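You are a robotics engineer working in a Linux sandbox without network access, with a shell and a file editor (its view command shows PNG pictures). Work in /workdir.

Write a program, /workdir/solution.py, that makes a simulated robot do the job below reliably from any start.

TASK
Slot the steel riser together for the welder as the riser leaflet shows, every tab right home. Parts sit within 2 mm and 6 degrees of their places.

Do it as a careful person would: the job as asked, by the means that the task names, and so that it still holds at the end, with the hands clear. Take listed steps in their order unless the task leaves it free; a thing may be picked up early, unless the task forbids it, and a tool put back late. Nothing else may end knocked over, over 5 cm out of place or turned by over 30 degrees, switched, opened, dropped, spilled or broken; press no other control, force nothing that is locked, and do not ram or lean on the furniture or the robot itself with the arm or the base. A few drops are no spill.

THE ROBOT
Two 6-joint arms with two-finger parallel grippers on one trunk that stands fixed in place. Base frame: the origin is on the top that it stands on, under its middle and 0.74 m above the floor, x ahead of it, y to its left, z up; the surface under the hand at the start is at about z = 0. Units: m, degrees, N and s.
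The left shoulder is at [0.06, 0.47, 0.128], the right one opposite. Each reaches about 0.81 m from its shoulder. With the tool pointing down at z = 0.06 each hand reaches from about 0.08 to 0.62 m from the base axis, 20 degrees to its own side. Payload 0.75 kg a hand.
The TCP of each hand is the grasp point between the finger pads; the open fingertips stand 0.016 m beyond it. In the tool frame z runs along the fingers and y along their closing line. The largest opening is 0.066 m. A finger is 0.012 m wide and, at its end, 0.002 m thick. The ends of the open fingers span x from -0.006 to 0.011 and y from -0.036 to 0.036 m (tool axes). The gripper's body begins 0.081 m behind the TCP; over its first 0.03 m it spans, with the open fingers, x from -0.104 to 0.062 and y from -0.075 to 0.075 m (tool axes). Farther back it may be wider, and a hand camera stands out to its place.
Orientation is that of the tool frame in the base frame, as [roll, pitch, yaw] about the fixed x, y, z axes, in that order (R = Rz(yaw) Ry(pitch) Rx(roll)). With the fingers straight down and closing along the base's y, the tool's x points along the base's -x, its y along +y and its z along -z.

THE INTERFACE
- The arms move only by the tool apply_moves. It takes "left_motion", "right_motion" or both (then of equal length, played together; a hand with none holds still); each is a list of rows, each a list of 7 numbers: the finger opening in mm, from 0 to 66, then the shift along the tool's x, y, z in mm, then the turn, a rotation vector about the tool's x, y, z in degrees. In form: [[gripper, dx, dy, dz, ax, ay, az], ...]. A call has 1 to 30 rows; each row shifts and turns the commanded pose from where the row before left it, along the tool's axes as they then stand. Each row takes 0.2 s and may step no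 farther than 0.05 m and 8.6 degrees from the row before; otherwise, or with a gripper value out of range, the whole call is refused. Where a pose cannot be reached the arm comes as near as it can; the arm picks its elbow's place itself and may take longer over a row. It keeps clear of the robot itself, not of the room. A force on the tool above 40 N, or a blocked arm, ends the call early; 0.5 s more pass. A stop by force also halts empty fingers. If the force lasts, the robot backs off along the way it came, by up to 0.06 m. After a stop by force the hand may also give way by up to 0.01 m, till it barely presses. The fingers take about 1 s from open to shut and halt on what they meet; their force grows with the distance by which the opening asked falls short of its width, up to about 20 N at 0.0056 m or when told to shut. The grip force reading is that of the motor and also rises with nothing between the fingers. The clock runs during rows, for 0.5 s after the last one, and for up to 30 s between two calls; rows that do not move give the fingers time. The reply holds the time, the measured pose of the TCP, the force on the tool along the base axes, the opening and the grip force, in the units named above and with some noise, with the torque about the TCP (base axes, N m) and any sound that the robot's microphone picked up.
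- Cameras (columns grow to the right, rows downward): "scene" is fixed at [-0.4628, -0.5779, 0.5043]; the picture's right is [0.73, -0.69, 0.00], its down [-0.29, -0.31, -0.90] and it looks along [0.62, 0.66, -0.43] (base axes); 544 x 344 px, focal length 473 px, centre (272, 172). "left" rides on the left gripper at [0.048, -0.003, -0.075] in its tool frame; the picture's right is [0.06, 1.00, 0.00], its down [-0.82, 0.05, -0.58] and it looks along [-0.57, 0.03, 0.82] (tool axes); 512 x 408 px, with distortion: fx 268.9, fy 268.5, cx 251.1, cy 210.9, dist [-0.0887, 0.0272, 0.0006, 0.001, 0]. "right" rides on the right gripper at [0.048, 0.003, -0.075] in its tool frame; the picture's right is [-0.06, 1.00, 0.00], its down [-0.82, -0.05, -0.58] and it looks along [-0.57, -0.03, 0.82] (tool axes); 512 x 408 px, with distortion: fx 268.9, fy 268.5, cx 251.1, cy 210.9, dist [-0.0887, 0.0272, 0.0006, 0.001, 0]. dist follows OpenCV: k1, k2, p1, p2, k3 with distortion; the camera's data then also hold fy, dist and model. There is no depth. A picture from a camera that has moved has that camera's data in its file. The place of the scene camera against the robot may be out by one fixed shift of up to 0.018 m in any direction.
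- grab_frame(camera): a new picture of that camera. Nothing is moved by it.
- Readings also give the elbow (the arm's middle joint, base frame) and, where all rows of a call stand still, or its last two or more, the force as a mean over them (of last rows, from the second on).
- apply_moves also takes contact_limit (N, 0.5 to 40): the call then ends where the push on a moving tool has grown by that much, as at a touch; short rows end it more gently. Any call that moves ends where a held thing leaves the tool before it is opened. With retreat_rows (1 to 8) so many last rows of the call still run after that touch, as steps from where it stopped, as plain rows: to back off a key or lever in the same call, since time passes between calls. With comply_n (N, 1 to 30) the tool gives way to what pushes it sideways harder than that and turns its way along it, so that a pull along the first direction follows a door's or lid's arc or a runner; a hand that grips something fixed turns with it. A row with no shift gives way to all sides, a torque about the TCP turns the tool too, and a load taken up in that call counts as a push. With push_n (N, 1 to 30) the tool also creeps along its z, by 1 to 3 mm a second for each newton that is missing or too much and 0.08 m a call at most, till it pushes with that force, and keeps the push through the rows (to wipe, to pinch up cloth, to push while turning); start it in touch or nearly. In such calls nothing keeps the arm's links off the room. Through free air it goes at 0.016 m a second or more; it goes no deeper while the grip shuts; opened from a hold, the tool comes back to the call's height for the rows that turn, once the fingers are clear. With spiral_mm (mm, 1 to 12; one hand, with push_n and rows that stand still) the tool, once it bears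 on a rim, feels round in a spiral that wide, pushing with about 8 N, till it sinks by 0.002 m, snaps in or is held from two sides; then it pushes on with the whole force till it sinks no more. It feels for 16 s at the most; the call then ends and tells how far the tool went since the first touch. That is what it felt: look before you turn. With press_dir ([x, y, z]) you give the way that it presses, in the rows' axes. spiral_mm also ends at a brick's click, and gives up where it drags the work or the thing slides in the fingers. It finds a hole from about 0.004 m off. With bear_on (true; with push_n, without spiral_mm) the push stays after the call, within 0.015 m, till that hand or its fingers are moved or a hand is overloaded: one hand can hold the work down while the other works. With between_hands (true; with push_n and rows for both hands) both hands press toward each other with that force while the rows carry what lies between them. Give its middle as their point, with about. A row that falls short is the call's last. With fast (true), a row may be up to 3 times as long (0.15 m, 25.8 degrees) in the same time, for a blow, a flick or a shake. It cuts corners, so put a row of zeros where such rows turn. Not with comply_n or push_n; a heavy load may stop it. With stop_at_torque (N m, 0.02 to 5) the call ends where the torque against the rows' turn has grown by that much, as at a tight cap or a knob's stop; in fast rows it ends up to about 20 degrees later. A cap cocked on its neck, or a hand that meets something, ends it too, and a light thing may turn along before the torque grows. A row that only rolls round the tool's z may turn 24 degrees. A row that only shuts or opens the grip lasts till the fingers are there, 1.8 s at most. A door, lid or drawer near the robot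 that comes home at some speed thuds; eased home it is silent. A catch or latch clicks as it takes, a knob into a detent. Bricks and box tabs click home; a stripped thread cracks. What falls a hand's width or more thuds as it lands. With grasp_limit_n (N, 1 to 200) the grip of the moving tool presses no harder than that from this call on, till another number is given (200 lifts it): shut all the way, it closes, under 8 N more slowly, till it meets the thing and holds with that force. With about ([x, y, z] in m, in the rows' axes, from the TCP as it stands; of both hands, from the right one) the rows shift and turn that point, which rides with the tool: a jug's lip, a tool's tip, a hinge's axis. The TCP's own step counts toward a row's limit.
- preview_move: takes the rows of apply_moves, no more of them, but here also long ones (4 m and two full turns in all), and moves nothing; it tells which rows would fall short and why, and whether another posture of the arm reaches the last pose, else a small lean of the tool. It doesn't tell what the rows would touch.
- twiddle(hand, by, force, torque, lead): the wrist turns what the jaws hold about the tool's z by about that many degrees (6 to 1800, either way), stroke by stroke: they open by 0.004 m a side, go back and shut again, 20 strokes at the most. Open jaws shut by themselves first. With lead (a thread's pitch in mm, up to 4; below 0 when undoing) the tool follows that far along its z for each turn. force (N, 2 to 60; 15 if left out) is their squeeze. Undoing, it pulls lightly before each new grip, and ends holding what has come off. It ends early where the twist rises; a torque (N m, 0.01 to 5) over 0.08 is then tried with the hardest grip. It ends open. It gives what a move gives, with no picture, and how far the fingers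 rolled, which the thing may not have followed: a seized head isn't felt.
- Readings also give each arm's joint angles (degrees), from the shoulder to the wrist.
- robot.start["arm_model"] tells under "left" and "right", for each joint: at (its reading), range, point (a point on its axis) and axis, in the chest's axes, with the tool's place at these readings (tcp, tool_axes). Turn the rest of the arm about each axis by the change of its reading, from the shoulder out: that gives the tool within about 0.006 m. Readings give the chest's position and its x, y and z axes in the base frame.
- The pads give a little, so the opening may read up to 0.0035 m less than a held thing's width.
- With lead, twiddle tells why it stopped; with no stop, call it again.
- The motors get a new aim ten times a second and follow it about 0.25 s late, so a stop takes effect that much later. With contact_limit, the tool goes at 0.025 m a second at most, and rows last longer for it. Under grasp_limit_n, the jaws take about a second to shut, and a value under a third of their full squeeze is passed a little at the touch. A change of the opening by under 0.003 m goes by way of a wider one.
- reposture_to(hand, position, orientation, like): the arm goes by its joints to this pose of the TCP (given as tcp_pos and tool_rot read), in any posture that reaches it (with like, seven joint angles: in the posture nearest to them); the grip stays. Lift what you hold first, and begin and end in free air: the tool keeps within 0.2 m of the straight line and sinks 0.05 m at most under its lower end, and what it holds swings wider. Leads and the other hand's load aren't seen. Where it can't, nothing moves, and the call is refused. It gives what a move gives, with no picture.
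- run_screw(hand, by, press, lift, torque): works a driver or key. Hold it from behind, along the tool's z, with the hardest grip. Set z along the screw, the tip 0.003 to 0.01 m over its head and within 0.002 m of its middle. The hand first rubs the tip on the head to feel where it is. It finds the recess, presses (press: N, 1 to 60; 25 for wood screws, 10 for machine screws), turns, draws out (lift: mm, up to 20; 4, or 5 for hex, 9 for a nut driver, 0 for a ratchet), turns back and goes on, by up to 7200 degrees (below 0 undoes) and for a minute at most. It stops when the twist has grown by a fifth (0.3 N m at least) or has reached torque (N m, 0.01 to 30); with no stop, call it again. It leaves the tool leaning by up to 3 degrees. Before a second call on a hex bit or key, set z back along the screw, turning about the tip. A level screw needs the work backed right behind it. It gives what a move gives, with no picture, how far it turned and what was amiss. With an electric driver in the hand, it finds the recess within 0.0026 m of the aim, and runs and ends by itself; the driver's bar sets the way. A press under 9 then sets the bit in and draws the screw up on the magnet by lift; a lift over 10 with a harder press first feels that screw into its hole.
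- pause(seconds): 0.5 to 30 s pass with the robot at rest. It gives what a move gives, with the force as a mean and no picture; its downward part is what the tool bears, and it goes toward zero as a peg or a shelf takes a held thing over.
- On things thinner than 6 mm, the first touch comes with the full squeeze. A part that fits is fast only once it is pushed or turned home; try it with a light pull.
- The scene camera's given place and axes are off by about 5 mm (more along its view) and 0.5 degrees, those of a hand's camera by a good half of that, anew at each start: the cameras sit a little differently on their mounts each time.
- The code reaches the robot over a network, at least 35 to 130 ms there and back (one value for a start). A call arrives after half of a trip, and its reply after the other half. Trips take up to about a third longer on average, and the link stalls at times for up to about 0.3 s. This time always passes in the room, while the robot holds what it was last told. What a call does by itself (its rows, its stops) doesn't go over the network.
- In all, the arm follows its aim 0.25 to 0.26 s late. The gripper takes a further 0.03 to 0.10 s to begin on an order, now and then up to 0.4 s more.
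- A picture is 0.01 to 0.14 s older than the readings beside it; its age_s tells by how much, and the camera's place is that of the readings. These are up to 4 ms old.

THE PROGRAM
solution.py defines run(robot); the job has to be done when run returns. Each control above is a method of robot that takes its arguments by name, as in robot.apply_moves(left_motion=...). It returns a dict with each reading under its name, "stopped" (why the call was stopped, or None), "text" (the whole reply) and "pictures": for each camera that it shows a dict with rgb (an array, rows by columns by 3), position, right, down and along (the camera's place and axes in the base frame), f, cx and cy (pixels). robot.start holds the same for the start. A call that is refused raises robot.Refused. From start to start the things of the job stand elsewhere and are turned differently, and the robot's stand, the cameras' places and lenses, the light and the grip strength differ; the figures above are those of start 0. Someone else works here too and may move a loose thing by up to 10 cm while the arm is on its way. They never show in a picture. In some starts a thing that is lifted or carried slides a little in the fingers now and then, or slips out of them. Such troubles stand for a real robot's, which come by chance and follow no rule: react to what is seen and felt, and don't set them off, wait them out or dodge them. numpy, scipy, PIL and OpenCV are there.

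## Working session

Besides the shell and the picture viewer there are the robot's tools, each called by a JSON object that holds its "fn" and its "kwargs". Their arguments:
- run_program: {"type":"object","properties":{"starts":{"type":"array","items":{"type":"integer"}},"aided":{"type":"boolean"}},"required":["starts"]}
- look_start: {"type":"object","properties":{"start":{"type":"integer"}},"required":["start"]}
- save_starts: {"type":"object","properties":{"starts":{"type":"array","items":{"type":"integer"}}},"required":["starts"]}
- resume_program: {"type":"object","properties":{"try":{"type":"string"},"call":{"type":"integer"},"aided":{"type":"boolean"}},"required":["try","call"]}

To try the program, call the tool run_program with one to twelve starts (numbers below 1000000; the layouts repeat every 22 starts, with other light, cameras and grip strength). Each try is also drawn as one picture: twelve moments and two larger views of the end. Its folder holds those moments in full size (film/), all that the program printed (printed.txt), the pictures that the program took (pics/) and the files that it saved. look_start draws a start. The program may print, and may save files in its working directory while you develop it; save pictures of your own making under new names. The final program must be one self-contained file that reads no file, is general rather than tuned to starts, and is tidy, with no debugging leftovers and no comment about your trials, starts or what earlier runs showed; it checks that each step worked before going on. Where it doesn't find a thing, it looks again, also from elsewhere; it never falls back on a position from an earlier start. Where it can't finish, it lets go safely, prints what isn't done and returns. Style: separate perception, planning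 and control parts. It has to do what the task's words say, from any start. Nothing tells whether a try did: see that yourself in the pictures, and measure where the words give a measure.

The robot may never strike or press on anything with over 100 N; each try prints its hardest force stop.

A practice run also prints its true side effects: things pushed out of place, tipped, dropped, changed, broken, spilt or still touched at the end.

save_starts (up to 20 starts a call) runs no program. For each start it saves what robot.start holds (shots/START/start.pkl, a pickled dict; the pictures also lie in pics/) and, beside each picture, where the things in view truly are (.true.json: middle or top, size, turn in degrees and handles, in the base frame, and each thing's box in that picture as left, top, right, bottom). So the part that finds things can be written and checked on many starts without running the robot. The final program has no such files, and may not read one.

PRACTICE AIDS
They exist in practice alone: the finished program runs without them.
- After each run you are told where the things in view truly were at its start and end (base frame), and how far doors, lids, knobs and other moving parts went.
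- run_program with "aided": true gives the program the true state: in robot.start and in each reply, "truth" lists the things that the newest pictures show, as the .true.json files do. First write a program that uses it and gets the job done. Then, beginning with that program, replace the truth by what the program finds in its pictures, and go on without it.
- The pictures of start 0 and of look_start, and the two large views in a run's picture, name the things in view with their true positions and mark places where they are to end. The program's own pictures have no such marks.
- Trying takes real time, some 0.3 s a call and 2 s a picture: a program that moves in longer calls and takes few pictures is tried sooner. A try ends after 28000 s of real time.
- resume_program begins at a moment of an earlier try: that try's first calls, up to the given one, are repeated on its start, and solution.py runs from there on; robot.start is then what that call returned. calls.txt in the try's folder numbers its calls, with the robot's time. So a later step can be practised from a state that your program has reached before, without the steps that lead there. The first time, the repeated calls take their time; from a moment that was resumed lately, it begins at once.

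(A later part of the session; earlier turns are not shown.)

```bash
cd /workdir && cat src/g_planning.py
```

```text
# ======================================================================================
# Planning: hand poses and ways between them that keep clear of everything.
# ======================================================================================

DOWN = turn("y", 180)


def hand_pose(position, yaw=0.0, pitch=0.0):
    """A tool pose with the fingers down. At yaw 0 its camera looks ahead; negative pitch lifts its gaze."""
    return pose(position) @ turn("z", yaw) @ turn("y", pitch) @ DOWN


def aimed(arm, target, yaw, pitch, distance, below=12.0):
    """A tool pose whose camera has a target at a distance, so many degrees to the clear side of its axis."""
    tool, seat = hand_pose((0, 0, 0), yaw, pitch), arm.model.seat
    spot = seat[:3, 3] + distance * (turn("y", below) @ seat)[:3, 2]
    return pose(target - apply(tool, spot)) @ tool


def grasps(kind, tilts):
    """Tool poses in a part's frame, each with a price. The fingers stop short of what the part rests on."""
    for aside, tilt, spin in itertools.product(kind.asides, tilts, (0,) if len(kind.turns) > 1 else (0, 180)):
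        room = kind.depth if abs(tilt) < 90 else kind.height - kind.grip[2] - 1.5
        depth = kind.depth if abs(tilt) == 90 else (room - PAD_HALF_WIDTH * np.sin(abs(tilt) * DEG)) / abs(np.cos(tilt * DEG))
        grasp = shift(aside) @ pose(kind.grip) @ turn("z", spin) @ turn("y", tilt) @ DOWN @ shift(-PAD_MIDDLE, 0, depth - FINGERTIP)
        yield grasp, (abs(tilt) + 2 * abs(aside)) / 4


@dataclasses.dataclass
class Transfer:
    """How one part gets to one seat."""

    price: float
    arm: object
    part: Part
    base: Body  # the sole plate, a rack or the table
    seat: np.ndarray  # in the frame of the base
    grasp: np.ndarray  # the tool in the part's frame
    spin: float  # the turn about its axis with which the part is reckoned to lie
    turn: float  # the turn about its axis with which it goes into the seat


class Planner:
    """Judges poses and routes by their clearance from what is on the bench and from the other arm."""

    CRUISE = 150.0
    LOOK_BACK = 65.0
    MARGINS = (26.0, 12.0)

    def __init__(self, bench, arms):
        self.bench, self.arms = bench, arms
        self.setbacks = []  # the arms and joint readings with which something went wrong

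    def other(self, arm):
        return next(one for one in self.arms if one is not arm)

    @staticmethod
    def arm_body(arm, q, opening):
        tool, points, _ = arm.layout(q)
        return Body(arm.side, Shape(*whole_hand(round(opening)).hulls, rod(*apply(inv(tool), points[[2, 4]]), 40)), tool, halo=10.0)

    def obstacles(self, arm, but=(), other_at=None):
        other = self.other(arm)
        arm_poses = [other.q] if other_at is None else other_at
        bodies = [FIXTURES, *self.bench.bodies(), *(self.arm_body(other, q, other.gape) for q in arm_poses)]
        return [body for body in bodies if body not in but and body is not arm.held]

    @staticmethod
    def clearance(arm, q, obstacles, opening=None, enough=15.0):
        """The least distance, up to what is enough, from the hand, its forearm and its load to obstacles and table."""
        tool, joints, _ = arm.layout(q)
        points = hand_skin(round(arm.gape if opening is None else opening))
        if arm.held is not None:
            points = np.concatenate([points, apply(arm.grip, arm.held.kind.skin)])
        points = np.concatenate([apply(tool, points), np.linspace(joints[2], joints[4], 8)])
        radii = np.append(np.zeros(len(points) - 8), np.full(8, 40.0))
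        least = min(enough, 3 * points[:, 2].min())
        for body in obstacles:
            local = apply(inv(body.pose), points)
            low, high = body.shape.bounds
            reach = radii[:, None] + body.halo + least
            near = np.all((local > low - reach) & (local < high + reach), axis=1)
            for hull in body.shape.hulls if near.any() else ():
                least = min(least, (hull.distances(local[near]) - radii[near]).min() - body.halo)
        return least

    @staticmethod
    def line(arm, q, end):
        """Joint readings along the straight line from where q puts the tool to another pose."""
        start, joints = arm.layout(q)[0], []
        distance, angle = gap(start, end)
        count = int(max(distance / 28, angle / 7)) + 1
        for share in np.arange(1, count + 1) / count:
            q = arm.joints_for(blend(start, end, share), q)
            if q is None:
                return None
            joints.append(q)
        return joints

    @staticmethod
    def swing(arm, q, end, pace):
        """Joint readings evenly between two postures."""
        ways = [arm.layout(q + share * (end - q))[0] for share in np.linspace(0, 1, 7)]
        distance, angle = np.sum([gap(a, b) for a, b in zip(ways, ways[1:])], axis=0)
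        count = int(max(distance / pace, angle / 7.6)) + 1
        return [q + (end - q) * (k + 1) / count for k in range(count)]

    def route(self, arm, goal, other_at=None):
        """Joint readings from the arm's place to a goal: direct, or up, across and down; None if there is no way."""
        end, start = arm.joints_for(goal), arm.tool
        if end is None:
            return None
        obstacles = self.obstacles(arm, other_at=other_at)
        ends = [(at, self.clearance(arm, q, obstacles, enough=self.MARGINS[0])) for at, q in ((start, arm.q), (goal, end))]
        if ends[1][1] < 0:
            return None
        hang = 0 if arm.held is None else arm.held.kind.height
        hub = hand_pose((190, arm.sign * 230, 220), -90 * arm.sign)
        ways = [([], None, [])]
        for height, middle in itertools.product(self.CRUISE + hang + np.array([-40, 0, 60]), (None, hub)):
            ways.append(([shift(0, 0, max(height - start[2, 3], 0)) @ start], middle, [shift(0, 0, max(height - goal[2, 3], 0)) @ goal]))

        @functools.cache
        def joints_of(k):
            return self.way(arm, *ways[k], end, goal)

        def roomy(q, margin):
            """Only near its ends may a route keep less than the margin."""
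            tool = arm.layout(q)[0]
            needed = min(margin, *(room + margin / 120 * max(gap(tool, at)[0] - 25, 0) for at, room in ends))
            return self.clearance(arm, q, obstacles, enough=margin) >= needed - 2

        for margin, k in itertools.product(self.MARGINS, range(len(ways))):
            if joints_of(k) and all(roomy(q, margin) for q in joints_of(k)[:-1]):
                return joints_of(k)
        return None

    def way(self, arm, up, middle, down, end, goal):
        """Joint readings straight up, across and straight down, with a short rest at the corners."""
        pace = 45.0 if arm.held is None else 32.0
        joints = self.line(arm, arm.q, up[0]) if up else []
        over = arm.joints_for(down[0]) if down else end
        if joints is None or over is None:
            return None
        stops, joints = [over], joints + joints[-1:]
        if middle is not None:
            at_hub = arm.joints_for(middle)
            stops = [np.append(at_hub[:5], q[5]) for q in (arm.q, over)] + stops
        for stop in stops:
            joints += self.swing(arm, joints[-1] if joints else arm.q, stop, pace)
        descent = self.line(arm, over, goal) if down else []
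        return None if descent is None else joints + [over] * len(down) + descent

    def hands(self, arm, tools, opening):
        """The room that an arm takes in some poses."""
        return [self.arm_body(arm, q, opening) for q in map(arm.joints_for, tools) if q is not None]

    def keeps_off(self, arm, q, bodies, margin):
        return q is not None and self.clearance(arm, q, bodies, enough=margin) >= margin

    def bad_luck(self, arm, q):
        return sum(one is arm and np.abs(q - then).max() < 18 * DEG for one, then in self.setbacks)

    def stances(self, arm, kind, at, grasp, obstacles):
        """The turns with which the hand can be on a part in some pose: price, turn and joint readings of each."""
        found = []
        for yaw in kind.turns:
            tool = at @ turn("z", yaw) @ grasp
            q = arm.joints_for(tool) if tool[2, 2] < -0.45 and abs(tool[2, 1]) < 0.13 else None
            away = [] if q is None else [arm.joints_for(far, q) for far in (tool @ shift(0, 0, -self.LOOK_BACK), shift(0, 0, 45) @ tool)]
            if q is None or any(one is None for one in away):
                continue
            room = [self.clearance(arm, one, obstacles, kind.opening, 10) for one in (q, *away)]
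            if room[0] > 0.5 and min(room[1:]) > 4:
                stretch = np.linalg.norm(np.subtract(*arm.layout(q)[1][[1, 4]]))
                near_limit = np.maximum(12 - np.minimum(q - arm.chain.limits[:, 0], arm.chain.limits[:, 1] - q) / DEG, 0).sum()
                price = 30 - sum(room) + max(stretch - 480, 0) / 25 + near_limit / 3 + abs(q[5]) / DEG / 60
                found.append((price + 15 * self.bad_luck(arm, q), yaw, q))
        return found

    def holds(self, part, tilts=None):
        """The ways to hold a part: arm, grasp, price, and a function that gives the stances from which it is taken."""
        kind, tilts = part.kind, tilts or (0, -20, 20) + (-48, 48, -60, 60) * part.kind.round
        for arm in self.arms:
            if arm.held is part:
                return [(arm, inv(arm.grip), 0.0, lambda: [(0.0, 0, None)])]
        return [(arm, grasp, price, functools.cache(functools.partial(self.stances, arm, kind, part.pose, grasp, self.obstacles(arm, [part], []))))
                for (grasp, price), arm in itertools.product(grasps(kind, tilts), self.arms)]

    def transfer(self, part, base, seat, holds=None):
        """The easiest way to bring a part to a seat with one grasp, or None."""
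        kind, best = part.kind, Transfer(np.inf, None, part, base, seat, None, 0, 0)
        for arm, grasp, awkwardness, picks in holds or self.holds(part):
            if best.price < 2 * awkwardness or not picks():
                continue
            places = self.stances(arm, kind, self.bench.place_of(kind, base, seat), grasp, self.obstacles(arm, [part], []))
            options = [(first + second + awkwardness + (0 if start is None else abs(end[5] - start[5]) / DEG / 90), spin, yaw, start, end)
                       for (first, spin, start), (second, yaw, end) in itertools.product(picks(), places)]
            for price, spin, yaw, *postures in sorted(options, key=lambda option: option[0]):
                if price < best.price:
                    price += sum(arm.cramp(q, kind.opening) for q in postures if q is not None)
                    best = Transfer(price, arm, part, base, seat, grasp, spin, yaw) if price < best.price else best
        return best if best.arm else None

    def next_transfer(self, kind):
        """The first transfer of the best pairing of a kind's spare parts with its empty seats, or None."""
        parts, seats = [arm.held for arm in self.arms if arm.held] or self.bench.spare(kind), self.bench.empty_seats(kind)
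        table = [[self.transfer(part, self.bench.sole, seat) for seat in seats] for part in parts]
        prices = np.array([[1e3 if plan is None else plan.price for plan in row] for row in table]).reshape(len(parts), len(seats))
        plans = [table[i][j] for i, j in zip(*linear_sum_assignment(prices))]
        return min(filter(None, plans), key=lambda plan: plan.price, default=None)

    def free_spots(self, part):
        """Places on the table with room for a part, roomiest and handiest first."""
        places = np.array([(x, side * y, 0.0) for x in range(-20, 260, 15) for y in range(110, 380, 15) for side in (-1, 1)])
        others = [body for body in (FIXTURES, *self.bench.bodies()) if body is not part]
        room = np.min([hull.distances(apply(inv(body.pose), places + 3 * UP)) for body in others for hull in body.shape.hulls], axis=0)
        room -= np.linalg.norm(np.subtract(*part.shape.bounds)) / 2
        merit = np.minimum(room, 35) - np.abs(np.abs(places[:, 1]) - 200) / 8
        poses = np.array([pose(place) for place in places[room > 8]]).reshape(-1, 4, 4)
        return best_apart(poses, merit[room > 8], np.zeros((1, 3)), 4, 70)

    def shunt(self, part):
        """A transfer to a free spot on the table from which the part can be brought to its seat, or None."""
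        kind, plans = part.kind, []
        holds = self.holds(part, (0, -20, 20) + (-48, 48, -90, 90, -135, 135) * kind.round)
        for spot in self.free_spots(part):
            for at in [spot @ posture for posture in kind.postures()["standing"] + kind.postures()["lying"][::2]]:
                first = self.transfer(part, TABLE, at, holds)
                before, part.pose = part.pose, at
                onward = first and self.transfer(part, self.bench.sole, self.bench.empty_seats(kind)[0])
                part.pose = before
                plans += [(first.price + onward.price, first)] if onward else []
            if plans:
                return min(plans, key=lambda pair: pair[0])[1]
        return None

    def hover_height(self, arm, tool):
        """How far above a pose the hand with its load is clear of everything."""
        obstacles, reached = self.obstacles(arm, other_at=[]), 0
        for height in range(20, 120, 5):
            q = arm.joints_for(shift(0, 0, height) @ tool)
            reached = reached if q is None else height
            if q is not None and self.clearance(arm, q, obstacles) > 11:
                break
        return reached

    def posts(self, plan, margin):
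        """Poses from which the other hand can watch a part go in, keeping a margin from the first; best first."""
        arm, watcher, kind = plan.arm, self.other(plan.arm), plan.part.kind
        seated = self.bench.place_of(kind, plan.base, plan.seat) @ turn("z", plan.turn)
        part = Part(kind, shift(0, 0, kind.gates[-1] + 3) @ seated)
        tool = part.pose @ plan.grasp
        stations = [shift(0, 0, height) @ seated @ plan.grasp for height in (0, 45, 90)] + [seated @ plan.grasp @ shift(0, 0, -self.LOOK_BACK)]
        hands = self.hands(arm, stations, kind.opening)
        things = self.obstacles(watcher, [plan.part], [])
        feet = adjoint_points(box_corners(*np.transpose(kind.shape.bounds))[::2])

        def knowledge(eye, at, screens):
            view = eye.lens.imagined(at @ eye.model.seat)
            for screen in screens:
                view.screen_off(*screen)
            base = adjoint(inv(part.pose) @ plan.base.pose)
            of_part, of_base = (Sighting(view, body, [*things, part]).foreseen_doubt() for body in (part, plan.base))
            return np.linalg.inv(of_part + base @ of_base @ base.T)

        own, found = knowledge(arm, tool, [(fingers(kind.width), tool)]), []
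        for yaw, pitch, distance in itertools.product(range(0, 360, 15), (-12, -28, -44), (185, 210, 240, 275, 315)):
            post = aimed(watcher, apply(part.pose, (0, 0, kind.height / 4)), yaw, pitch, distance, 9)
            q = watcher.joints_for(post)
            if self.keeps_off(watcher, q, hands, margin) and self.keeps_off(watcher, q, things, 20):
                doubt = np.linalg.inv(own + knowledge(watcher, post, [(fingers(OPEN), post), (whole_hand(kind.width), tool)]))
                found.append((np.einsum("nij,jk,nik", feet, doubt, feet), post))
        return [post for _, post in sorted(found, key=lambda pair: pair[0])]
```

```bash
cd /workdir && cat src/h_control.py src/i_job.py
```

```text
# ======================================================================================
# Control: the two arms.
# ======================================================================================


class Trouble(Exception):
    """A step did not work."""


class Astray(Trouble):
    """A thing is not where it was thought to be."""

    def __init__(self, body):
        super().__init__(f"the {body.name} is not where it was")
        self.body = body


class Link:
    """The robot and its newest readings."""

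    def __init__(self, robot):
        self.robot, self.reading = robot, robot.start
        self.arms = [Arm(self, side) for side in ("left", "right")]

    def take(self, reply):
        self.reading = reply
        for arm in self.arms:
            arm.read()
        return reply


class Arm:
    """One arm. Poses given to it and by it are true ones; its model turns them into motor terms."""

    # Friction gives each joint a dead band: it moves only once its aim leads it by about this much.
    DEAD_BAND = np.array([0.16, 0.75, 0.42, 0.18, 0.2, 0.2]) * DEG
    # The least error for which a joint's aim is taken across its dead band.
    WORTH_TURNING = np.array([0.04, 0.12, 0.18, 0.3, 0.25, 0.4]) * DEG
    GAIN = 0.85

    def __init__(self, link, side):
        self.link, self.side, self.sign = link, side, 1 if side == "left" else -1
        start = link.reading
        self.chain = Chain(start["arm_model"][side], np.array(start["chest position"]) * 1000)
        self.lens = View(start["pictures"][side])
        self.model = ArmModel(self.chain, inv(self.read_pose()) @ self.lens.pose)
        self.q = self.chain.at.copy()
        self.aim = self.q.copy()
        self.band = self.DEAD_BAND.copy()
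        self.way = np.zeros(6)  # the way in which each joint last moved
        self.lead = np.zeros(6)  # how far its aim led it then
        self.opening = OPEN
        self.held, self.grip = None, None
        self.drift = np.eye(4)
        self.cramps = {}

    def value(self, name):
        return self.link.reading[f"{self.side}_{name}"]

    def read_pose(self):
        return pose(np.array(self.value("tcp_pos")) * 1000, Rotation.from_euler("xyz", self.value("tool_rot"), degrees=True).as_matrix())

    def read(self):
        """Joint angles from both the joint and the tool readings, which are rounded differently."""
        q = np.array(self.value("joint angles"))[self.chain.moving] * DEG
        tool, J = self.chain.jacobian(q)
        weight = 1 / spread(0.08, 0.04)
        rows = np.vstack([J * weight[:, None], np.eye(6) / (0.05 * DEG)])
        self.q = q + np.linalg.lstsq(rows, np.append(to_twist(inv(tool) @ self.read_pose()) * weight, np.zeros(6)), rcond=None)[0]
        if self.held is not None:
            self.held.pose = self.tool @ self.grip

    @property
    def width(self):
        return self.value("width") * 1000

    @property
    def gape(self):
        return self.opening if self.held is None else self.held.kind.width

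    @property
    def bias(self):
        """How far each joint's aim is from its reading in the middle of its dead band."""
        return self.lead - self.way * self.band

    @property
    def tip(self):
        """The point, in the tool frame, that has to be in the right place."""
        return np.array([PAD_MIDDLE, 0, FINGERTIP]) if self.held is None else self.grip[:3, 3]

    @property
    def load(self):
        return 0.0 if self.held is None else self.held.kind.mass

    @property
    def tool(self):
        return self.drift @ self.model.tool(self.q, self.load)

    def layout(self, q):
        """The true tool pose, joint places and joint axes at some readings."""
        tool, points, axes = self.chain.layout(q + self.model.bend(q, self.load))
        return self.drift @ pose(self.model.errors[12:15]) @ tool, points, axes

    def joints_for(self, tool, seed=None):
        return self.model.reading_for(inv(self.drift) @ tool, seed, self.load)

    def cramp(self, q, opening):
        """A price for a posture near the arm's own foot, by how much nearer the robot would still let it go."""
        tool, key = self.chain.forward(q), (opening, *np.round(q / DEG))
        to_foot = (self.chain.points[0] - tool[:3, 3]) * (1, 1, 0)
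        if np.linalg.norm(to_foot) < 250 and key not in self.cramps:
            if self.held is None and self.opening != opening:
                self.set_fingers(opening)
            ends = [self.chain.inverse(pose(spare * (unit(to_foot) - 0.7 * UP)) @ tool, q) for spare in (0, 3, 6, 9, 12)]
            ends = list(itertools.takewhile(lambda end: end is not None, ends))
            rows = self.rows_through([*np.linspace(self.aim, q, 9)[1:-1], *ends], 100)
            short = re.search(r"fall short: row ([\d, ]*\d)", self.link.robot.preview_move(**{f"{self.side}_motion": rows})["text"])
            first = min([int(row) - 8 for row in short[1].split(",") if int(row) >= 8] + [len(ends)]) if short else len(ends)
            self.cramps[key] = (np.inf, 45, 22, 9, 3, 0)[first]
        return self.cramps.get(key, 0)

    def rows_through(self, aims, stride=1):
        rows, last = [], self.chain.forward(self.aim)
        for command in map(self.chain.forward, aims):
            distance, angle = gap(last, command)
            count = int(max(distance / 49, angle / 8.4) / stride) + 1
            for part in [blend(last, command, (k + 1) / count) for k in range(count)]:
                twist = to_twist(inv(last) @ part)
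                rows.append([float(v) for v in (self.opening, *twist[:3], *(twist[3:] / DEG))])
                last = part
        return rows

    def send(self, aims, gently=False):
        """Give the motors some aims (joint angles) in turn. Gentle moves are steadier, and yield to a hard push."""
        rows = self.rows_through(aims)
        options = {"comply_n": 30} if gently and all(np.abs(row[1:4]).max() > 0.05 for row in rows) else {}
        for first in range(0, len(rows), 30):
            reply = self.link.take(self.link.robot.apply_moves(**{f"{self.side}_motion": rows[first:first + 30]}, **options))
            if reply["stopped"] or "out of reach" in reply["text"]:
                self.aim, self.way, self.lead = self.q.copy(), np.zeros(6), np.zeros(6)
                raise Trouble(f"the {self.side} arm was stopped: {reply['stopped'] or 'out of reach'}")
        self.aim = aims[-1]
        if self.let_slip():
            raise Trouble(f"the {self.held.name} left the fingers")

    def let_slip(self):
        return self.held is not None and self.width < self.held.kind.width - 4

    def follow(self, joints, gently=False):
        """Go along some joint readings, with each joint's aim leading it by its dead band."""
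        aims, way, bias = [], self.way, np.clip(self.bias, -1.5 * DEG, 1.5 * DEG)
        for last, q in zip([self.q, *joints], joints):
            way = np.where(np.abs(q - last) > 2 * self.WORTH_TURNING, np.sign(q - last), way)
            aims.append(q + bias + way * self.band)
        self.send(aims, gently)
        self.way, self.lead = way, self.aim - self.q

    def nudge(self, tool):
        """One small step toward a pose, learning about the dead bands from how it goes."""
        if gap(self.tool, tool)[1] < 0.6:
            tool = pose(apply(tool, self.tip) - self.tool[:3, :3] @ self.tip, self.tool[:3, :3])
        goal = self.joints_for(tool, self.q)
        if goal is None:
            raise Trouble(f"the {self.side} arm cannot reach far enough")
        error, before = goal - self.q, self.q
        wanted = np.sign(error) * (np.abs(error) > self.WORTH_TURNING)
        lead = np.where(wanted == 0, self.aim - self.q, self.lead + 0.9 * (wanted - self.way) * self.band)
        self.send([self.q + self.GAIN * error + lead], True)
        lead, slid = self.aim - self.q, (self.q - before) * np.sign(error) > np.clip(np.abs(error) / 3, 0.03 * DEG, 0.1 * DEG)
        band = np.clip((self.lead - lead) * self.way / 2, 0.4 * self.DEAD_BAND, 1.7 * self.DEAD_BAND)
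        turned = wanted * self.way < 0
        self.band = np.where(turned & (slid | (band > 0.9 * self.band)), (self.band + band * np.where(slid, 1, 1.3)) / 2, self.band)
        onward = (np.sign(error) * self.way >= 0) & ((lead - self.lead) * np.sign(error) > 0)
        fresh = slid & ((wanted != 0) | (np.sign(error) == self.way)) | onward
        self.way, self.lead = np.where(fresh, np.sign(error), self.way), np.where(fresh, lead, self.lead)

    def miss(self, tool):
        """How far the tip is from where a pose would have it: sideways and upward (mm), and in angle (degrees)."""
        x, y, z = apply(self.tool, self.tip) - apply(tool, self.tip)
        return np.hypot(x, y), z, gap(self.tool, tool)[1]

    def creep(self, tool, step, tolerance=None):
        """Go straight to a pose in steps, correcting by the readings."""
        start = self.tool
        count = max(round(np.linalg.norm(apply(start, self.tip) - apply(tool, self.tip)) / step), 1)
        for k in range(1, count + 1):
            self.nudge(pose((1 - k / count) * (apply(start, self.tip) - apply(tool, self.tip))) @ tool)
        for _ in range(5 if tolerance else 0):
            aside, above, angle = self.miss(tool)
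            if max(aside, abs(above) / 1.5, angle / 1.2) > tolerance:
                self.nudge(tool)

    def sink(self, tool, step=3.0, patience=9.0):
        """Go down to a pose in steps, steering sideways, unless something holds the hand up by so many mm."""
        lost, friction = 0.0, (self.band, self.way, self.lead)
        while self.miss(tool)[1] > step / 3 and lost < patience:
            if lost < 1.5:
                friction = self.band, self.way, self.lead
            above = self.miss(tool)[1]
            drop = min(step, max(above, 2.0))
            self.nudge(shift(0, 0, above - drop) @ tool)
            lost = max(lost + self.GAIN * drop - (above - self.miss(tool)[1]), 0.0)
        if lost > 3:
            self.band, self.way, self.lead = friction
            self.send([self.q + self.bias], True)
        return lost < patience

    def set_fingers(self, opening):
        self.opening = opening
        self.send([self.aim] * 2)

    def take(self, part, grasp):
        """Shut the fingers on a part, which the pads then centre and square up."""
        tool = self.tool
        self.set_fingers(0.0)
        if not -4 < self.width - part.kind.width < 2:
            self.set_fingers(part.kind.opening)
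            raise Trouble(f"the fingers did not shut on the {part.name}")
        off = to_twist(inv(tool @ PADS) @ part.pose @ grasp @ PADS) * (1, 0, 1, 0, 1, 0)
        self.held, self.grip, part.base = part, PADS @ from_twist(off) @ inv(grasp @ PADS), None

    def picture(self):
        """A view from the hand's camera, with the fingers of both hands screened off."""
        view = View(self.link.robot.grab_frame(camera=self.side)["pictures"][self.side])
        view.pose = self.tool @ self.model.seat
        for arm in self.link.arms:
            shape = (fingers if arm is self else whole_hand)(round(max(arm.width, 0)))
            view.screen_off(shape, arm.tool)
            view.blank(shape, arm.tool)
        return view

    def seen_from(self, view):
        """Take a fitted view from the hand's camera as the truth about the hand, and about what it holds."""
        self.drift = view.pose @ inv(self.model.camera(self.q, self.load)[0])
        if self.held is not None:
            self.grip = inv(self.tool) @ self.held.pose


# ======================================================================================
# Control: the job.
# ======================================================================================

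# Looks at the sole plate (yaw toward the middle, pitch, distance, degrees off the axis) that calibrate an arm.
CALIBRATION_LOOKS = ((90, 5, 200, 5), (90, -25, 220, 10), (30, 0, 210, 15), (150, 0, 210, 15))
# Looks over each arm's half of the bench (x, distance from the middle, yaw toward the middle, pitch).
SURVEY_LOOKS = ((150, 250, 90, 5), (230, 160, 20, 0), (230, 310, 20, 0), (60, 290, 90, 5), (40, 160, 110, 0))
# Where a hand waits (x, distance from the middle, height, yaw toward the middle).
RESTS = ((170, 260, 230, 90), (230, 360, 250, 30), (110, 300, 300, 160), (250, 420, 330, 0))


class Job:
    def __init__(self, robot):
        self.link = Link(robot)
        self.arms = self.link.arms
        self.bench = Bench()
        self.planner = Planner(self.bench, self.arms)

    # Getting about

    def reach(self, arm, goal):
        """Go to a pose if there is a way."""
        arm.drift = np.eye(4)
        route = self.planner.route(arm, goal)
        if route is not None:
            arm.follow(route)
        return route is not None

    def rests(self, arm):
        poses = [hand_pose((x, y * arm.sign, z), -yaw * arm.sign) for x, y, z, yaw in RESTS]
        return [(at, q) for at, q in zip(poses, map(arm.joints_for, poses)) if q is not None]

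    def park(self, arm):
        return any(self.reach(arm, at) for at, _ in self.rests(arm))

    def go(self, arm, goal, then=()):
        """Go to a pose, with the other arm making way for it and for the poses that are to follow."""
        other, room = self.planner.other(arm), self.planner.hands(arm, [goal, *then], OPEN)
        if self.planner.keeps_off(other, other.q, room, 15) and self.reach(arm, goal):
            return
        for at, q in self.rests(other):
            if self.planner.keeps_off(other, q, room, 25) and self.planner.route(arm, goal, [q]) and self.reach(other, at) and self.reach(arm, goal):
                return
        raise Trouble(f"the {arm.side} hand has no way to its goal")

    def slide(self, arm, goal):
        """Go straight to a pose nearby."""
        joints = self.planner.line(arm, arm.q, goal)
        if joints is None:
            raise Trouble(f"the {arm.side} arm cannot reach far enough")
        arm.follow(joints, True)

    # Finding things

    def survey(self):
        """Calibrate both arms on the sole plate, and find everything on the bench."""
        for arm in self.arms:
            self.slide(arm, shift(-60, 0, 20) @ arm.tool)
            self.park(arm)
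        calibration, shots = None, []
        for arm in self.arms:
            self.go(arm, aimed(arm, np.array([140, arm.sign * 40, 0]), -90 * arm.sign, 10, 330, 5))
            view = arm.picture()
            if self.bench.sole is None and not self.bench.find_sole(view):
                raise Trouble("the sole plate was not found")
            calibration = calibration or Calibration([one.model for one in self.arms], self.bench.sole)
            self.calibrate(calibration, arm, view)
            shots.append((arm, arm.q, view))
            for yaw, pitch, distance, below in CALIBRATION_LOOKS:
                if self.reach(arm, aimed(arm, self.bench.sole.pose[:3, 3], -yaw * arm.sign, pitch, distance, below)):
                    self.calibrate(calibration, arm, arm.picture())
            for x, y, yaw, pitch in SURVEY_LOOKS:
                if self.reach(arm, aimed(arm, np.array([x, y * arm.sign, 0]), -yaw * arm.sign, pitch, 290)):
                    shots.append((arm, arm.q, arm.picture()))
                    self.calibrate(calibration, arm, shots[-1][2])
            self.park(arm)
        for arm, q, view in shots:
            view.pose = arm.model.camera(q)[0]
        views = [view for _, _, view in shots]
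        self.bench.find_rack("plate rack", views[1:] + views[:1])
        self.bench.find_rack("bush rack", views[::-1])
        self.bench.find_leaflet(views)
        self.bench.find_round_parts(views, self.bench.missing(), spots(3))

    def calibrate(self, calibration, arm, view):
        earlier = sum(record[0] is arm.model for record in calibration.records)
        fit = register(view, [self.bench.sole], [], (75, 24, 15, 9)[min(earlier, 3)])
        share, count = fit.agreement()
        if share > 0.45 and count > 100:
            calibration.add(arm.model, arm.q, 0.0, view.pose, fit.doubt(view))
            calibration.solve()

    def look(self, arms, base, loose=None, hints=()):
        """Measure a rack, the work or a lone part, and the hands against it."""
        views, bodies = [arm.picture() for arm in arms], self.bench.bodies()
        pads = None if arms[0].held is None else inv(arms[0].grip) @ PADS
        before = [body.pose for body in bodies]
        for body, share in zip((base, loose), self.bench.examine(views, base, loose, pads, hints)):
            if share < 0.45:
                set_poses(bodies, before)
                raise Astray(body)
        for arm, view in zip(arms, views):
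            arm.seen_from(view)

    def search(self, centre):
        """Look for the missing round parts: near a place first, then all over the bench."""
        arm = min(self.arms, key=lambda one: -one.sign * centre[1])
        views = []
        for yaw in (90, 20, 150):
            if self.reach(arm, aimed(arm, centre * (1, 1, 0), -yaw * arm.sign, 0, 280)):
                views.append(arm.picture())
        self.bench.find_round_parts(views, self.bench.missing(), spots(3, centre, 130))

    # Moving parts

    def pick(self, plan):
        arm, part = plan.arm, plan.part
        part.pose = part.pose @ turn("z", plan.spin)
        tool = part.pose @ plan.grasp
        arm.opening = part.kind.opening
        self.go(arm, tool @ shift(0, 0, -Planner.LOOK_BACK), [tool, shift(0, 0, 50) @ tool])
        self.look([arm], part.base or part)
        arm.creep(part.pose @ plan.grasp @ shift(0, 0, part.kind.grip[2] - part.kind.height - part.kind.depth - 8), 12, 1.5)
        self.look([arm], part.base or part)
        arm.creep(part.pose @ plan.grasp, 5, 0.8)
        arm.take(part, plan.grasp)
        arm.creep(shift(0, 0, 15) @ arm.tool, 5)
        self.slide(arm, shift(0, 0, self.planner.hover_height(arm, arm.tool)) @ arm.tool)

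    def seated(self, plan):
        return self.bench.place_of(plan.part.kind, plan.base, plan.seat) @ turn("z", plan.turn)

    def over_seat(self, plan, height, inward=0.0):
        """The tool pose that holds the part at some height over its seat."""
        at = self.seated(plan)
        aside = inward * unit(plan.base.pose[:3, 3] - at[:3, 3]) if inward and plan.base is self.bench.sole else 0
        return pose(height * UP + aside) @ at @ inv(plan.arm.grip)

    def watch(self, plan, hints=()):
        """Measure the part against the work from both hands; how high it is over its seat."""
        self.look([plan.arm, self.planner.other(plan.arm)], plan.base, plan.part, hints)
        return self.bench.off_seat(plan.part, plan.base, plan.seat)[1]

    def insert(self, plan):
        """Bring the held part down into its seat, lining it up over each gate; how high it ends over the seat."""
        arm, kind = plan.arm, plan.part.kind
        arm.creep(self.over_seat(plan, kind.gates[0] + 11, kind.inward), 7)
        self.watch(plan)
        for gate in kind.gates:
            if not arm.sink(self.over_seat(plan, gate + 3.5)):
                return self.watch(plan)
            self.watch(plan)
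            for _ in range(2):
                aside, _, angle = arm.miss(self.over_seat(plan, 0))
                if aside > 1.3 or angle > 1.5:
                    arm.creep(self.over_seat(plan, gate + 3), 3, 0.7)
                    self.watch(plan)
        arm.sink(self.over_seat(plan, -1.5), 2.6)
        return self.watch(plan, [self.seated(plan)])

    def bring_over(self, plan):
        plan.arm.drift = np.eye(4)
        low = self.over_seat(plan, 0, plan.part.kind.inward)
        self.go(plan.arm, shift(0, 0, self.planner.hover_height(plan.arm, low)) @ low, [low])

    def let_go(self, plan):
        arm = plan.arm
        arm.held, plan.part.base = None, None if plan.base is TABLE else plan.base
        arm.set_fingers(plan.part.kind.opening)
        arm.creep(arm.tool @ shift(0, 0, -18), 6)
        self.slide(arm, arm.tool @ shift(0, 0, -30))

    def set_down(self, plan):
        """Lower the held part till the table bears it."""
        self.bring_over(plan)
        plan.arm.creep(self.over_seat(plan, 8), 7)
        if plan.arm.sink(self.over_seat(plan, -12), 2.0, 5.0):
            raise Trouble(f"the {plan.part.name} did not come down on the table")
        self.let_go(plan)
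        plan.part.pose = self.seated(plan)

    def place(self, plan):
        part, watcher = plan.part, self.planner.other(plan.arm)
        watcher.opening = OPEN
        self.bring_over(plan)
        if not any(self.reach(watcher, post) for margin in (20, 10) for post in self.planner.posts(plan, margin)[:12]):
            raise Trouble("the other hand finds no place to watch from")
        self.watch(plan)
        if not any(self.insert(plan) < 2.5 for _ in range(3)):
            raise Trouble(f"the {part.name} does not go home")
        self.let_go(plan)
        self.watch(plan, [self.seated(plan)])
        aside, above, angle = self.bench.off_seat(part, plan.base, plan.seat)
        if above > 1.3 or angle > 4:
            raise Trouble(f"the {part.name} is not home")
        part.seat = plan.seat if plan.base is self.bench.sole else None

    def carry_out(self, plan):
        if plan.arm.held is None:
            self.pick(plan)
        (self.set_down if plan.base is TABLE else self.place)(plan)

    def fit_one(self, kind):
        left = len(self.bench.empty_seats(kind))
        for _ in range(4):
            plan = self.planner.next_transfer(kind) or next(filter(None, map(self.planner.shunt, self.bench.spare(kind))), None)
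            if plan is None:
                raise Trouble(f"no {kind.name} can be brought to its seat")
            try:
                self.carry_out(plan)
            except Astray as astray:
                if not (astray.body is plan.part and kind.round and plan.arm.held is None):
                    raise
                self.bench.parts.remove(plan.part)
                self.search(plan.part.middle)
            if len(self.bench.empty_seats(kind)) < left:
                return
        raise Trouble(f"no {kind.name} went home")

    def run(self):
        self.survey()
        for kind in LEAFLET_ORDER:
            for _ in kind.seats:
                self.fit_one(kind)
        for arm in self.arms:
            self.park(arm)


def run(robot):
    Job(robot).run()
```

```bash
cd /workdir && cat exlib4.py tools2.py ev.py edit.py showlook.py dry.py
```

```text
import pickle,time,traceback,sys
np.set_printoptions(precision=1,suppress=True,linewidth=200)
LOG=[];MOVES=[];LOOKS=[];OUT=open('ex.txt','w');T0=time.time();CUR={}
def P(*a): print(*a,file=OUT,flush=True)
def tw(T):
    t=to_twist(T); return '('+' '.join(f'{v:.1f}' for v in t[:3])+' | '+' '.join(f'{v:.1f}' for v in t[3:]/DEG)+')'
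def now(): return f"[{CUR['job'].link.reading['time']:.0f}s #{CUR.get('calls',0)}]"
class Spy:
    def __init__(s,robot): s.robot=robot; s.start=robot.start
    def __getattr__(s,name):
        f=getattr(s.robot,name)
        def call(**k):
            r=f(**k); CUR['calls']=CUR.get('calls',0)+1
            if name=='preview_move': return r
            CUR['reply']=r
            if r.get('stopped') or 'out of reach' in r.get('text',''): P('STOP',now(),name,r.get('stopped'),[l for l in r['text'].split('\n') if ':' not in l[:26] or 'reach' in l])
            if 'sound' in r.get('text','').lower(): P('SOUND',now(),[l for l in r['text'].split('\n') if 'sound' in l.lower()])
            return r
        return call
def wrap_method(cls,name):
    def deco(f):
        old=getattr(cls,name); setattr(cls,name,lambda *a,**k:f(old,*a,**k))
    return deco
@wrap_method(Arm,'picture')
def _(old,self):
    v=old(self); r=CUR['reply']; v.index=len(LOG)
    LOG.append(dict(tag=CUR.get('tag',''),side=self.side,pic=r['pictures'][self.side],pose=v.pose.copy(),tools={a.side:a.tool for a in self.link.arms},widths={a.side:a.width for a in self.link.arms},
       seat=self.model.seat,q={a.side:a.q for a in self.link.arms},truth=r.get('truth'),time=self.link.reading['time'],late=gap(View(r['pictures'][self.side]).pose,self.chain.forward(self.q)@self.model.mount)))
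    return v
@wrap_method(Arm,'send')
def _(old,self,aims,*o):
    a0,q0=self.aim.copy(),self.q.copy()
    try: return old(self,aims,*o)
    finally: MOVES.append(dict(side=self.side,a0=a0,q0=q0,aims=np.array(aims),q=self.q.copy(),load=self.load,t=self.link.reading['time'],f=self.value('ft_force'),w=self.width,tag=CUR.get('tag',''),by=sys._getframe(2).f_code.co_name,goal=CUR.pop('goal',None),tool=self.tool,call=CUR.get('calls')))
@wrap_method(Arm,'nudge')
def _(old,self,tool,*a,**k):
    CUR['goal']=self.joints_for(tool,self.q); old(self,tool,*a,**k); e=apply(self.tool,self.tip)-apply(tool,self.tip)
    CUR.setdefault('trace',[]).append(f"{e[0]:.1f},{e[1]:.1f},{e[2]:.1f}/{gap(self.tool,tool)[1]:.1f}")
@wrap_method(Arm,'creep')
def _(old,self,*a,**k):
    CUR['trace']=[]
    try: return old(self,*a,**k)
    finally: P('    creep',' '.join(CUR['trace']))
@wrap_method(Arm,'sink')
def _(old,self,tool,*a,**k):
    n=len(MOVES); f0=np.array(self.value('ft_force')); tip=self.tip; r=None
    try: r=old(self,tool,*a,**k); return r
    finally: P('    sink',r,' '.join("%.1f,%.1f,%.1f"%tuple(apply(m['tool'],tip)-apply(tool,tip))+f"f{m['f'][2]-f0[2]:.0f}" for m in MOVES[n:]))
@wrap_method(Arm,'take')
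def _(old,self,part,grasp):
    try: old(self,part,grasp)
    finally: P('  take',now(),f'width {self.width:.1f}',self.held and tw(self.grip@grasp))
def state(b): return [(x.name,x.pose.copy(),getattr(getattr(x,'base',None),'name',None),getattr(x,'seat',None)) for x in b.bodies()]
@wrap_method(Bench,'examine')
def _(old,self,views,base,loose=None,pads=None,hints=(),*a,**k):
    B=self.bodies(); rec=dict(views=[v.index for v in views],poses=[v.pose.copy() for v in views],state=state(self),base=B.index(base),loose=loose and B.index(loose),pads=pads,hints=hints,tag=CUR.get('tag',''))
    plan=CUR.get('plan'); part=loose or (plan and plan.part) or base; p0=part.pose.copy(); t=time.process_time()
    CUR['fits']=0; fit=old(self,views,base,loose,pads,hints,*a,**k); rec['after']=state(self); rec['poses_after']=[v.pose.copy() for v in views]; LOOKS.append(rec)
    s='%.2f %.2f h%d cam '%(*fit,CUR['fits'])+' '.join('%.1f'%gap(v.pose,p)[0] for v,p in zip(views,rec['poses']))
    if pads is not None: s+=' slip '+tw(inv(pads)@inv(inv(rec['poses'][0])@p0)@inv(views[0].pose)@part.pose@pads)
    s+=' seat '+tw(inv(plan.base.pose@plan.seat@turn('z',plan.turn))@part.pose) if loose is not None and plan else ' moved '+tw(inv(p0)@part.pose)
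    P(f'  look {len(LOOKS)-1} {now()}',s,f'cpu {time.process_time()-t:.1f}'); return fit
@wrap_method(Bench,'refit')
def _(old,self,*a,**k): CUR['fits']=CUR.get('fits',0)+1; return old(self,*a,**k)
@wrap_method(Job,'pick')
def _(old,self,plan):
    snapshot(); CUR['plan']=plan; CUR['tag']='pick '+plan.part.name; P('PICK',now(),plan.part.name,plan.arm.side,plan.part.pose[:3,3],'seat',plan.base.name,plan.seat[:3,3],f'lean {lean(plan.part.pose@turn("z",plan.spin)@plan.grasp@DOWN):.0f} price {plan.price:.0f}')
    return old(self,plan)
@wrap_method(Job,'place')
def _(old,self,plan,*a,**k):
    CUR['plan']=plan; CUR['tag']='place '+plan.part.name; snapshot(); P('PLACE',now()); r=old(self,plan,*a,**k); P('HOME',now(),plan.part.name,np.array(self.bench.off_seat(plan.part,plan.base,plan.seat))); return r
@wrap_method(Job,'survey')
def _(old,self):
    CUR['tag']='survey'; old(self); P('SURVEY',now(),[(b.name[-6:],b.pose[:3,3].round().tolist()) for b in self.bench.bodies()])
    CUR['errors']=[a.model.errors.copy() for a in self.arms]
SNAPS={}
def snapshot():
    job=CUR['job']; B=job.bench.bodies()
    SNAPS[CUR.get('calls',0)]=dict(state=state(job.bench),reading={k:v for k,v in job.link.reading.items() if k!='pictures'},arms=[dict({k:copy.deepcopy(getattr(a,k)) for k in ('q','aim','band','way','lead','opening','grip','drift')},held=B.index(a.held) if a.held in B else None,errors=a.model.errors.copy()) for a in job.arms])
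_init=Trouble.__init__
def _noisy(self,*a):
    _init(self,*a); P('TROUBLE',now(),*a); snapshot()
Trouble.__init__=_noisy
def run(robot):
    CUR['job']=job=Job(Spy(robot))
    try: job.run()
    except Exception: P(traceback.format_exc()); print('CRASH',traceback.format_exc()[-300:])
    finally:
        P('END',now(),f'real {time.time()-T0:.0f}')
        pickle.dump(dict(pics=LOG,moves=MOVES,looks=LOOKS,snaps=SNAPS,start=dict(robot.start),errors=CUR.get('errors')),open('log.pkl','wb'))
from tools import *
loadsrc(globals(),'h')
def start_of(k): return pickle.load(open(f'/workdir/shots/{k}/start.pkl','rb'))
def truth_of(k):
    import json
    out={}
    for f in glob.glob(f'/workdir/shots/{k}/pics/*.true.json'):
        for t in json.load(open(f))['things']: out[(t['name'],tuple(t['centre']))]=t
    return list(out.values())
class FakeRobot:
    def __init__(s,k): s.start=start_of(k)
def draw_hulls(im,v,body,col=(0,0,255)):
    for h in body.shape.hulls:
        px=v.project(apply(body.pose,h.corners)); cv2.polylines(im,[cv2.convexHull(np.round(px).astype(np.int32))],True,col)
class Replay:
    """Rebuilds views from a log."""
    def __init__(s,run):
        D=pickle.load(open(run+'/log.pkl','rb')); s.pics=D['pics']; s.moves=D['moves']; s.start=D['start']; s.D=D
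        s.link=Link(s); s.arms={a.side:a for a in s.link.arms}
    def view(s,i,logged=False):
        l=s.pics[i]; v=View(l['pic']); v.index=i
        for side,a in s.arms.items(): a.q=l['q'][side]
        tools=l['tools'] if logged else {k:a.tool for k,a in s.arms.items()}
        v.pose=l['pose'].copy() if logged else tools[l['side']]@s.arms[l['side']].model.seat
        for side in s.arms: v.screen_off((fingers if side==l['side'] else whole_hand)(round(max(l['widths'][side],0))),tools[side])
        return v
KINDS={k.name:k for k in LEAFLET_ORDER}
def bench_of(state):
    b=Bench(); named={}
    for name,at,base,seat in state:
        if name in KINDS:
            p=Part(KINDS[name],at.copy(),named.get(base)); b.parts.append(p)
            if seat is not None: p.seat=min(p.kind.seats,key=lambda s:np.abs(s-seat).sum())
        elif name in RACKS: named[name]=b.racks[name]=Body(name,RACKS[name][0],at.copy())
        elif name=='sole plate': named[name]=b.sole=Body(name,SOLE,at.copy())
        else: b.leaflet=Body(name,LEAFLET,at.copy())
    return b
def look_of(R,i,after=False):
    rec=R.D['looks'][i]; b=bench_of(rec['after' if after else 'state']); B=b.bodies(); views=[]
    for k,p0,p1 in zip(rec['views'],rec['poses'],rec['poses_after']):
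        v=R.view(k,True); l=R.pics[k]
        for side in R.arms: v.blank((fingers if side==l['side'] else whole_hand)(round(max(l['widths'][side],0))),l['tools'][side])
        v.pose=(p1 if after else p0).copy(); views.append(v)
    return b,views,B[rec['base']],None if rec['loose'] is None else B[rec['loose']],rec['pads']
def overlay(v,b,focus,zoom=4,half=60,bodies=None,plain=False):
    c=v.project(apply(focus.pose,np.array([[0,0,getattr(getattr(focus,'kind',None),'height',0)/3.]])))[0]
    M=np.array([[zoom,0,-(c[0]-half)*zoom],[0,zoom,-(c[1]-half)*zoom]])
    im=cv2.warpAffine((255*(v.rgb[...,::-1]/255.)**0.7).astype(np.uint8),M,(2*half*zoom,)*2,flags=cv2.INTER_CUBIC)
    if not plain:
      for body in bodies or [focus]:
        s=Sighting(v,body,[FIXTURES,*b.bodies()])
        for p in s.px: cv2.circle(im,tuple(np.round(M@[*p,1]).astype(int).tolist()),1,(0,0,255) if body is focus else (0,255,0),-1)
    return cv2.rotate(im,cv2.ROTATE_180)
"""Re-run logged looks with the present code and compare with the truth.  ev.py filter every runs..."""
from tools2 import *
import time
TN={'gusset':'tabbed gusset','top plate':'slotted top plate'}
def err(R,rec,b,loose):
    T=[t for k in rec['views'] for t in R.pics[k]['truth'] or []]
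    so=[t for t in T if t['name']=='slotted sole plate']; c=[t for t in T if t['name']==TN.get(loose.name,loose.name)]
    if not so or not c: return None
    S=pose(np.array(so[0]['centre'])*1000+(0,0,6))@turn('z',so[0]['yaw'])
    est=apply(inv(b.sole.pose)@loose.pose,np.mean(loose.shape.bounds,0))
    flip=turn('z',0 if abs(wrap(heading(b.sole.pose)-so[0]['yaw']))<90 else 180)
    return min((est-apply(inv(S@flip),np.array(t['centre'])*1000) for t in c),key=np.linalg.norm)
flt,every=sys.argv[1],int(sys.argv[2]); E=[];E0=[];t0=time.time();n=0
for run in sys.argv[3:]:
    R=Replay(run)
    for i,rec in enumerate(R.D['looks']):
        if rec['loose'] is None or len(rec['views'])<2 or not re.search(flt,rec['tag']): continue
        n+=1
        if n%every: continue
        b,views,base,loose,pads=look_of(R,i,True); e0=err(R,rec,b,loose)
        b,views,base,loose,pads=look_of(R,i); sh=b.examine(views,base,loose,pads,rec['hints']); e=err(R,rec,b,loose)
        if e is None: continue
        E.append(e);E0.append(e0)
        if np.linalg.norm(e)>1.6: print(run[5:],i,rec['tag'][6:],'new',e.round(1),'old',e0.round(1),np.round(sh,2))
for name,X in (('old',E0),('new',E)):
    d=np.linalg.norm(X,axis=1); print(name,len(d),'median %.2f p90 %.2f >1.6: %d >3: %d'%(np.median(d),np.percentile(d,90),(d>1.6).sum(),(d>3).sum()),np.median(X,0))
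print('cpu per look %.2f'%((time.time()-t0)/len(E)))
def sub(f,a,b,new):
    s=open(f).read(); i=s.index(a); j=s.index(b,i) if b else len(s); open(f,'w').write(s[:i]+new+s[j:])
def rep(f,a,b):
    s=open(f).read(); assert s.count(a)==1,(a,s.count(a)); open(f,'w').write(s.replace(a,b))
from tools2 import *
R=Replay(sys.argv[1]); ims=[]; half=int(os.environ.get('HALF',55)); zoom=int(os.environ.get('ZOOM',3))
for i in map(int,sys.argv[2].split(',')):
    b,views,base,loose,pads=look_of(R,i,True)
    for v in views:
        ims+=[overlay(v,b,loose or base,zoom,half,plain=True),overlay(v,b,loose or base,zoom,half,list(dict.fromkeys([*b.group(base),loose or base])))]
mont(ims,'v/a.png',4,1)
"""Planning only: true layouts, perfect arms, no pictures."""
from tools2 import *
loadsrc(globals())
import time,json,traceback
NAMES={'short bush':BUSHES,'tall boss':BOSSES,'brass pilot':PILOTS}
def layout(k):
    T=[]
    for kk in (k,k+22):
        if os.path.exists(f'shots/{kk}'): T+=truth_of(kk)
    if os.path.exists(f'runs/012_start{k}'):
        rp=Replay(f'runs/012_start{k}'); T+=[t for l in rp.pics for t in (l['truth'] or [])]
    out=[]
    for t in T:
        if not any(o['name']==t['name'] and np.linalg.norm(np.subtract(o['centre'],t['centre']))<0.02 for o in out): out.append(t)
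    return out
def send(self,aims,gently=False):
    self.rows=getattr(self,'rows',0)+len(self.rows_through(aims))+2.5
    self.aim=aims[-1]; self.q=self.aim.copy()
    if self.held is not None: self.held.pose=self.tool@self.grip
Arm.send=send; Arm.DEAD_BAND=np.zeros(6)+1e-6; Arm.GAIN=1
Arm.width=property(lambda s:getattr(s,"_w",26))
def cl(self,q,op):
    T=self.chain.forward(q); foot=self.chain.points[0]*(1,1,0)+(0,5*self.sign,40)
    m=min(np.linalg.norm(apply(T,np.array(c[:3])*(1,s,1))-foot)-c[3] for s in (1,-1) for c in ((2,op/2,-5,133),(-5,8+op/2,-70,151),(-92,15,-153,135),(0,20,-152,144)))
    return (np.inf,45,22,9,3,0)[int(np.clip(m//3+1,0,5))]
Arm.cramp=cl
_take=Arm.take
def take(self,part,grasp): self._w=part.kind.width; _take(self,part,grasp)
Arm.take=take
_sink=Arm.sink
Arm.sink=lambda self,tool,step=3.0,patience=9.0:_sink(self,tool if patience>6 else shift(0,0,12)@tool,step,patience) and patience>6
_shunt=Planner.shunt
def shunt(self,part):
    global s
    t=time.time(); p=_shunt(self,part); s+=f' SHUNT {p and (p.arm.side,p.seat[:3,3].round(),p.seat[:3,2].round(1),round(p.price))} {time.time()-t:.0f}s'; return p
Planner.shunt=shunt
Job.look=lambda *a,**k:None
def build(k):
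    job=Job(FakeRobot(k)); b=job.bench; L=layout(k)
    at=lambda t,z:pose((t['centre'][0]*1000,t['centre'][1]*1000,z))@turn('z',t['yaw'])
    for t in L:
        if t['name']=='slotted sole plate': b.sole=Body('sole plate',SOLE,at(t,12))
        if t['name']=='riser leaflet': b.leaflet=Body('leaflet',LEAFLET,at(t,0)@shift(0,-94,0))
        if t['name'] in RACKS:
            r=b.racks[t['name']]=Body(t['name'],RACKS[t['name']][0],at(t,0)); b.parts+=[Part(kd,r.pose@p,r) for kd,p in RACKS[t['name']][1]]
        if t['name'] in NAMES:
            kd=NAMES[t['name']]; b.parts.append(Part(kd,at(t,max(t['foot_top_z'][0]*1000,0)*(t['tilt']<45))@kd.postures()['lying' if t['tilt']>45 else 'standing'][0]))
    if b.sole is None: b.sole=Body('sole plate',SOLE,shift(130,50,12)@turn('z',-90))
    if b.leaflet is None: b.leaflet=Body('leaflet',LEAFLET,shift(290,60,0)@turn('z',-90))
    for a in job.arms: a.q=a.aim=a.joints_for(hand_pose((170,a.sign*260,230),-90*a.sign))
    return job
if __name__=='__main__':
  for k in map(int,sys.argv[1:]):
    job=build(k); t=time.time(); s=f'{k}:'
    nt=Planner.next_transfer; po=Planner.posts
    def spy(self,kind):
        global s
        p=nt(self,kind)
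        if p:
            p.arm._w=kind.width; T=self.bench.place_of(kind,p.base,p.seat)@turn('z',p.turn)@p.grasp@DOWN
            s+=f" {kind.name.split()[-1][:4]}{p.arm.side[0].upper()}{heading(T):.0f}/{lean(T):.0f}${p.price:.0f}"
        return p
    def spy2(self,plan,m):
        global s
        r=po(self,plan,m); s+=f"[{len(r)}:{heading(r[0]@DOWN):.0f}/{lean(r[0]@DOWN):.0f}]" if r else '[none]'; return r
    Planner.next_transfer=spy; Planner.posts=spy2
    for kind in LEAFLET_ORDER:
        for _ in kind.seats:
            try: job.fit_one(kind)
            except Trouble as e:
                s+=f' !{e}! '
                free=[x for x in kind.seats if not any(p.seat is x for p in job.bench.parts)][0]
                c=[p for p in job.bench.parts if p.kind is kind and p.seat is None] or [Part(kind,np.eye(4))]
                c.sort(key=lambda p:not any(a.held is p for a in job.arms))
                if c[0] not in job.bench.parts: job.bench.parts.append(c[0])
                for a in job.arms: a.held=None; a.opening=OPEN; a.q=a.aim=a.joints_for(hand_pose((170,a.sign*260,230),-90*a.sign))
                c[0].seat=free; c[0].base=job.bench.sole; c[0].pose=job.bench.sole.pose@free
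    Planner.next_transfer=nt; Planner.posts=po
    print(s,f'cpu {time.time()-t:.0f} sim {sum(a.rows for a in job.arms)*0.2:.0f}',flush=True)
```

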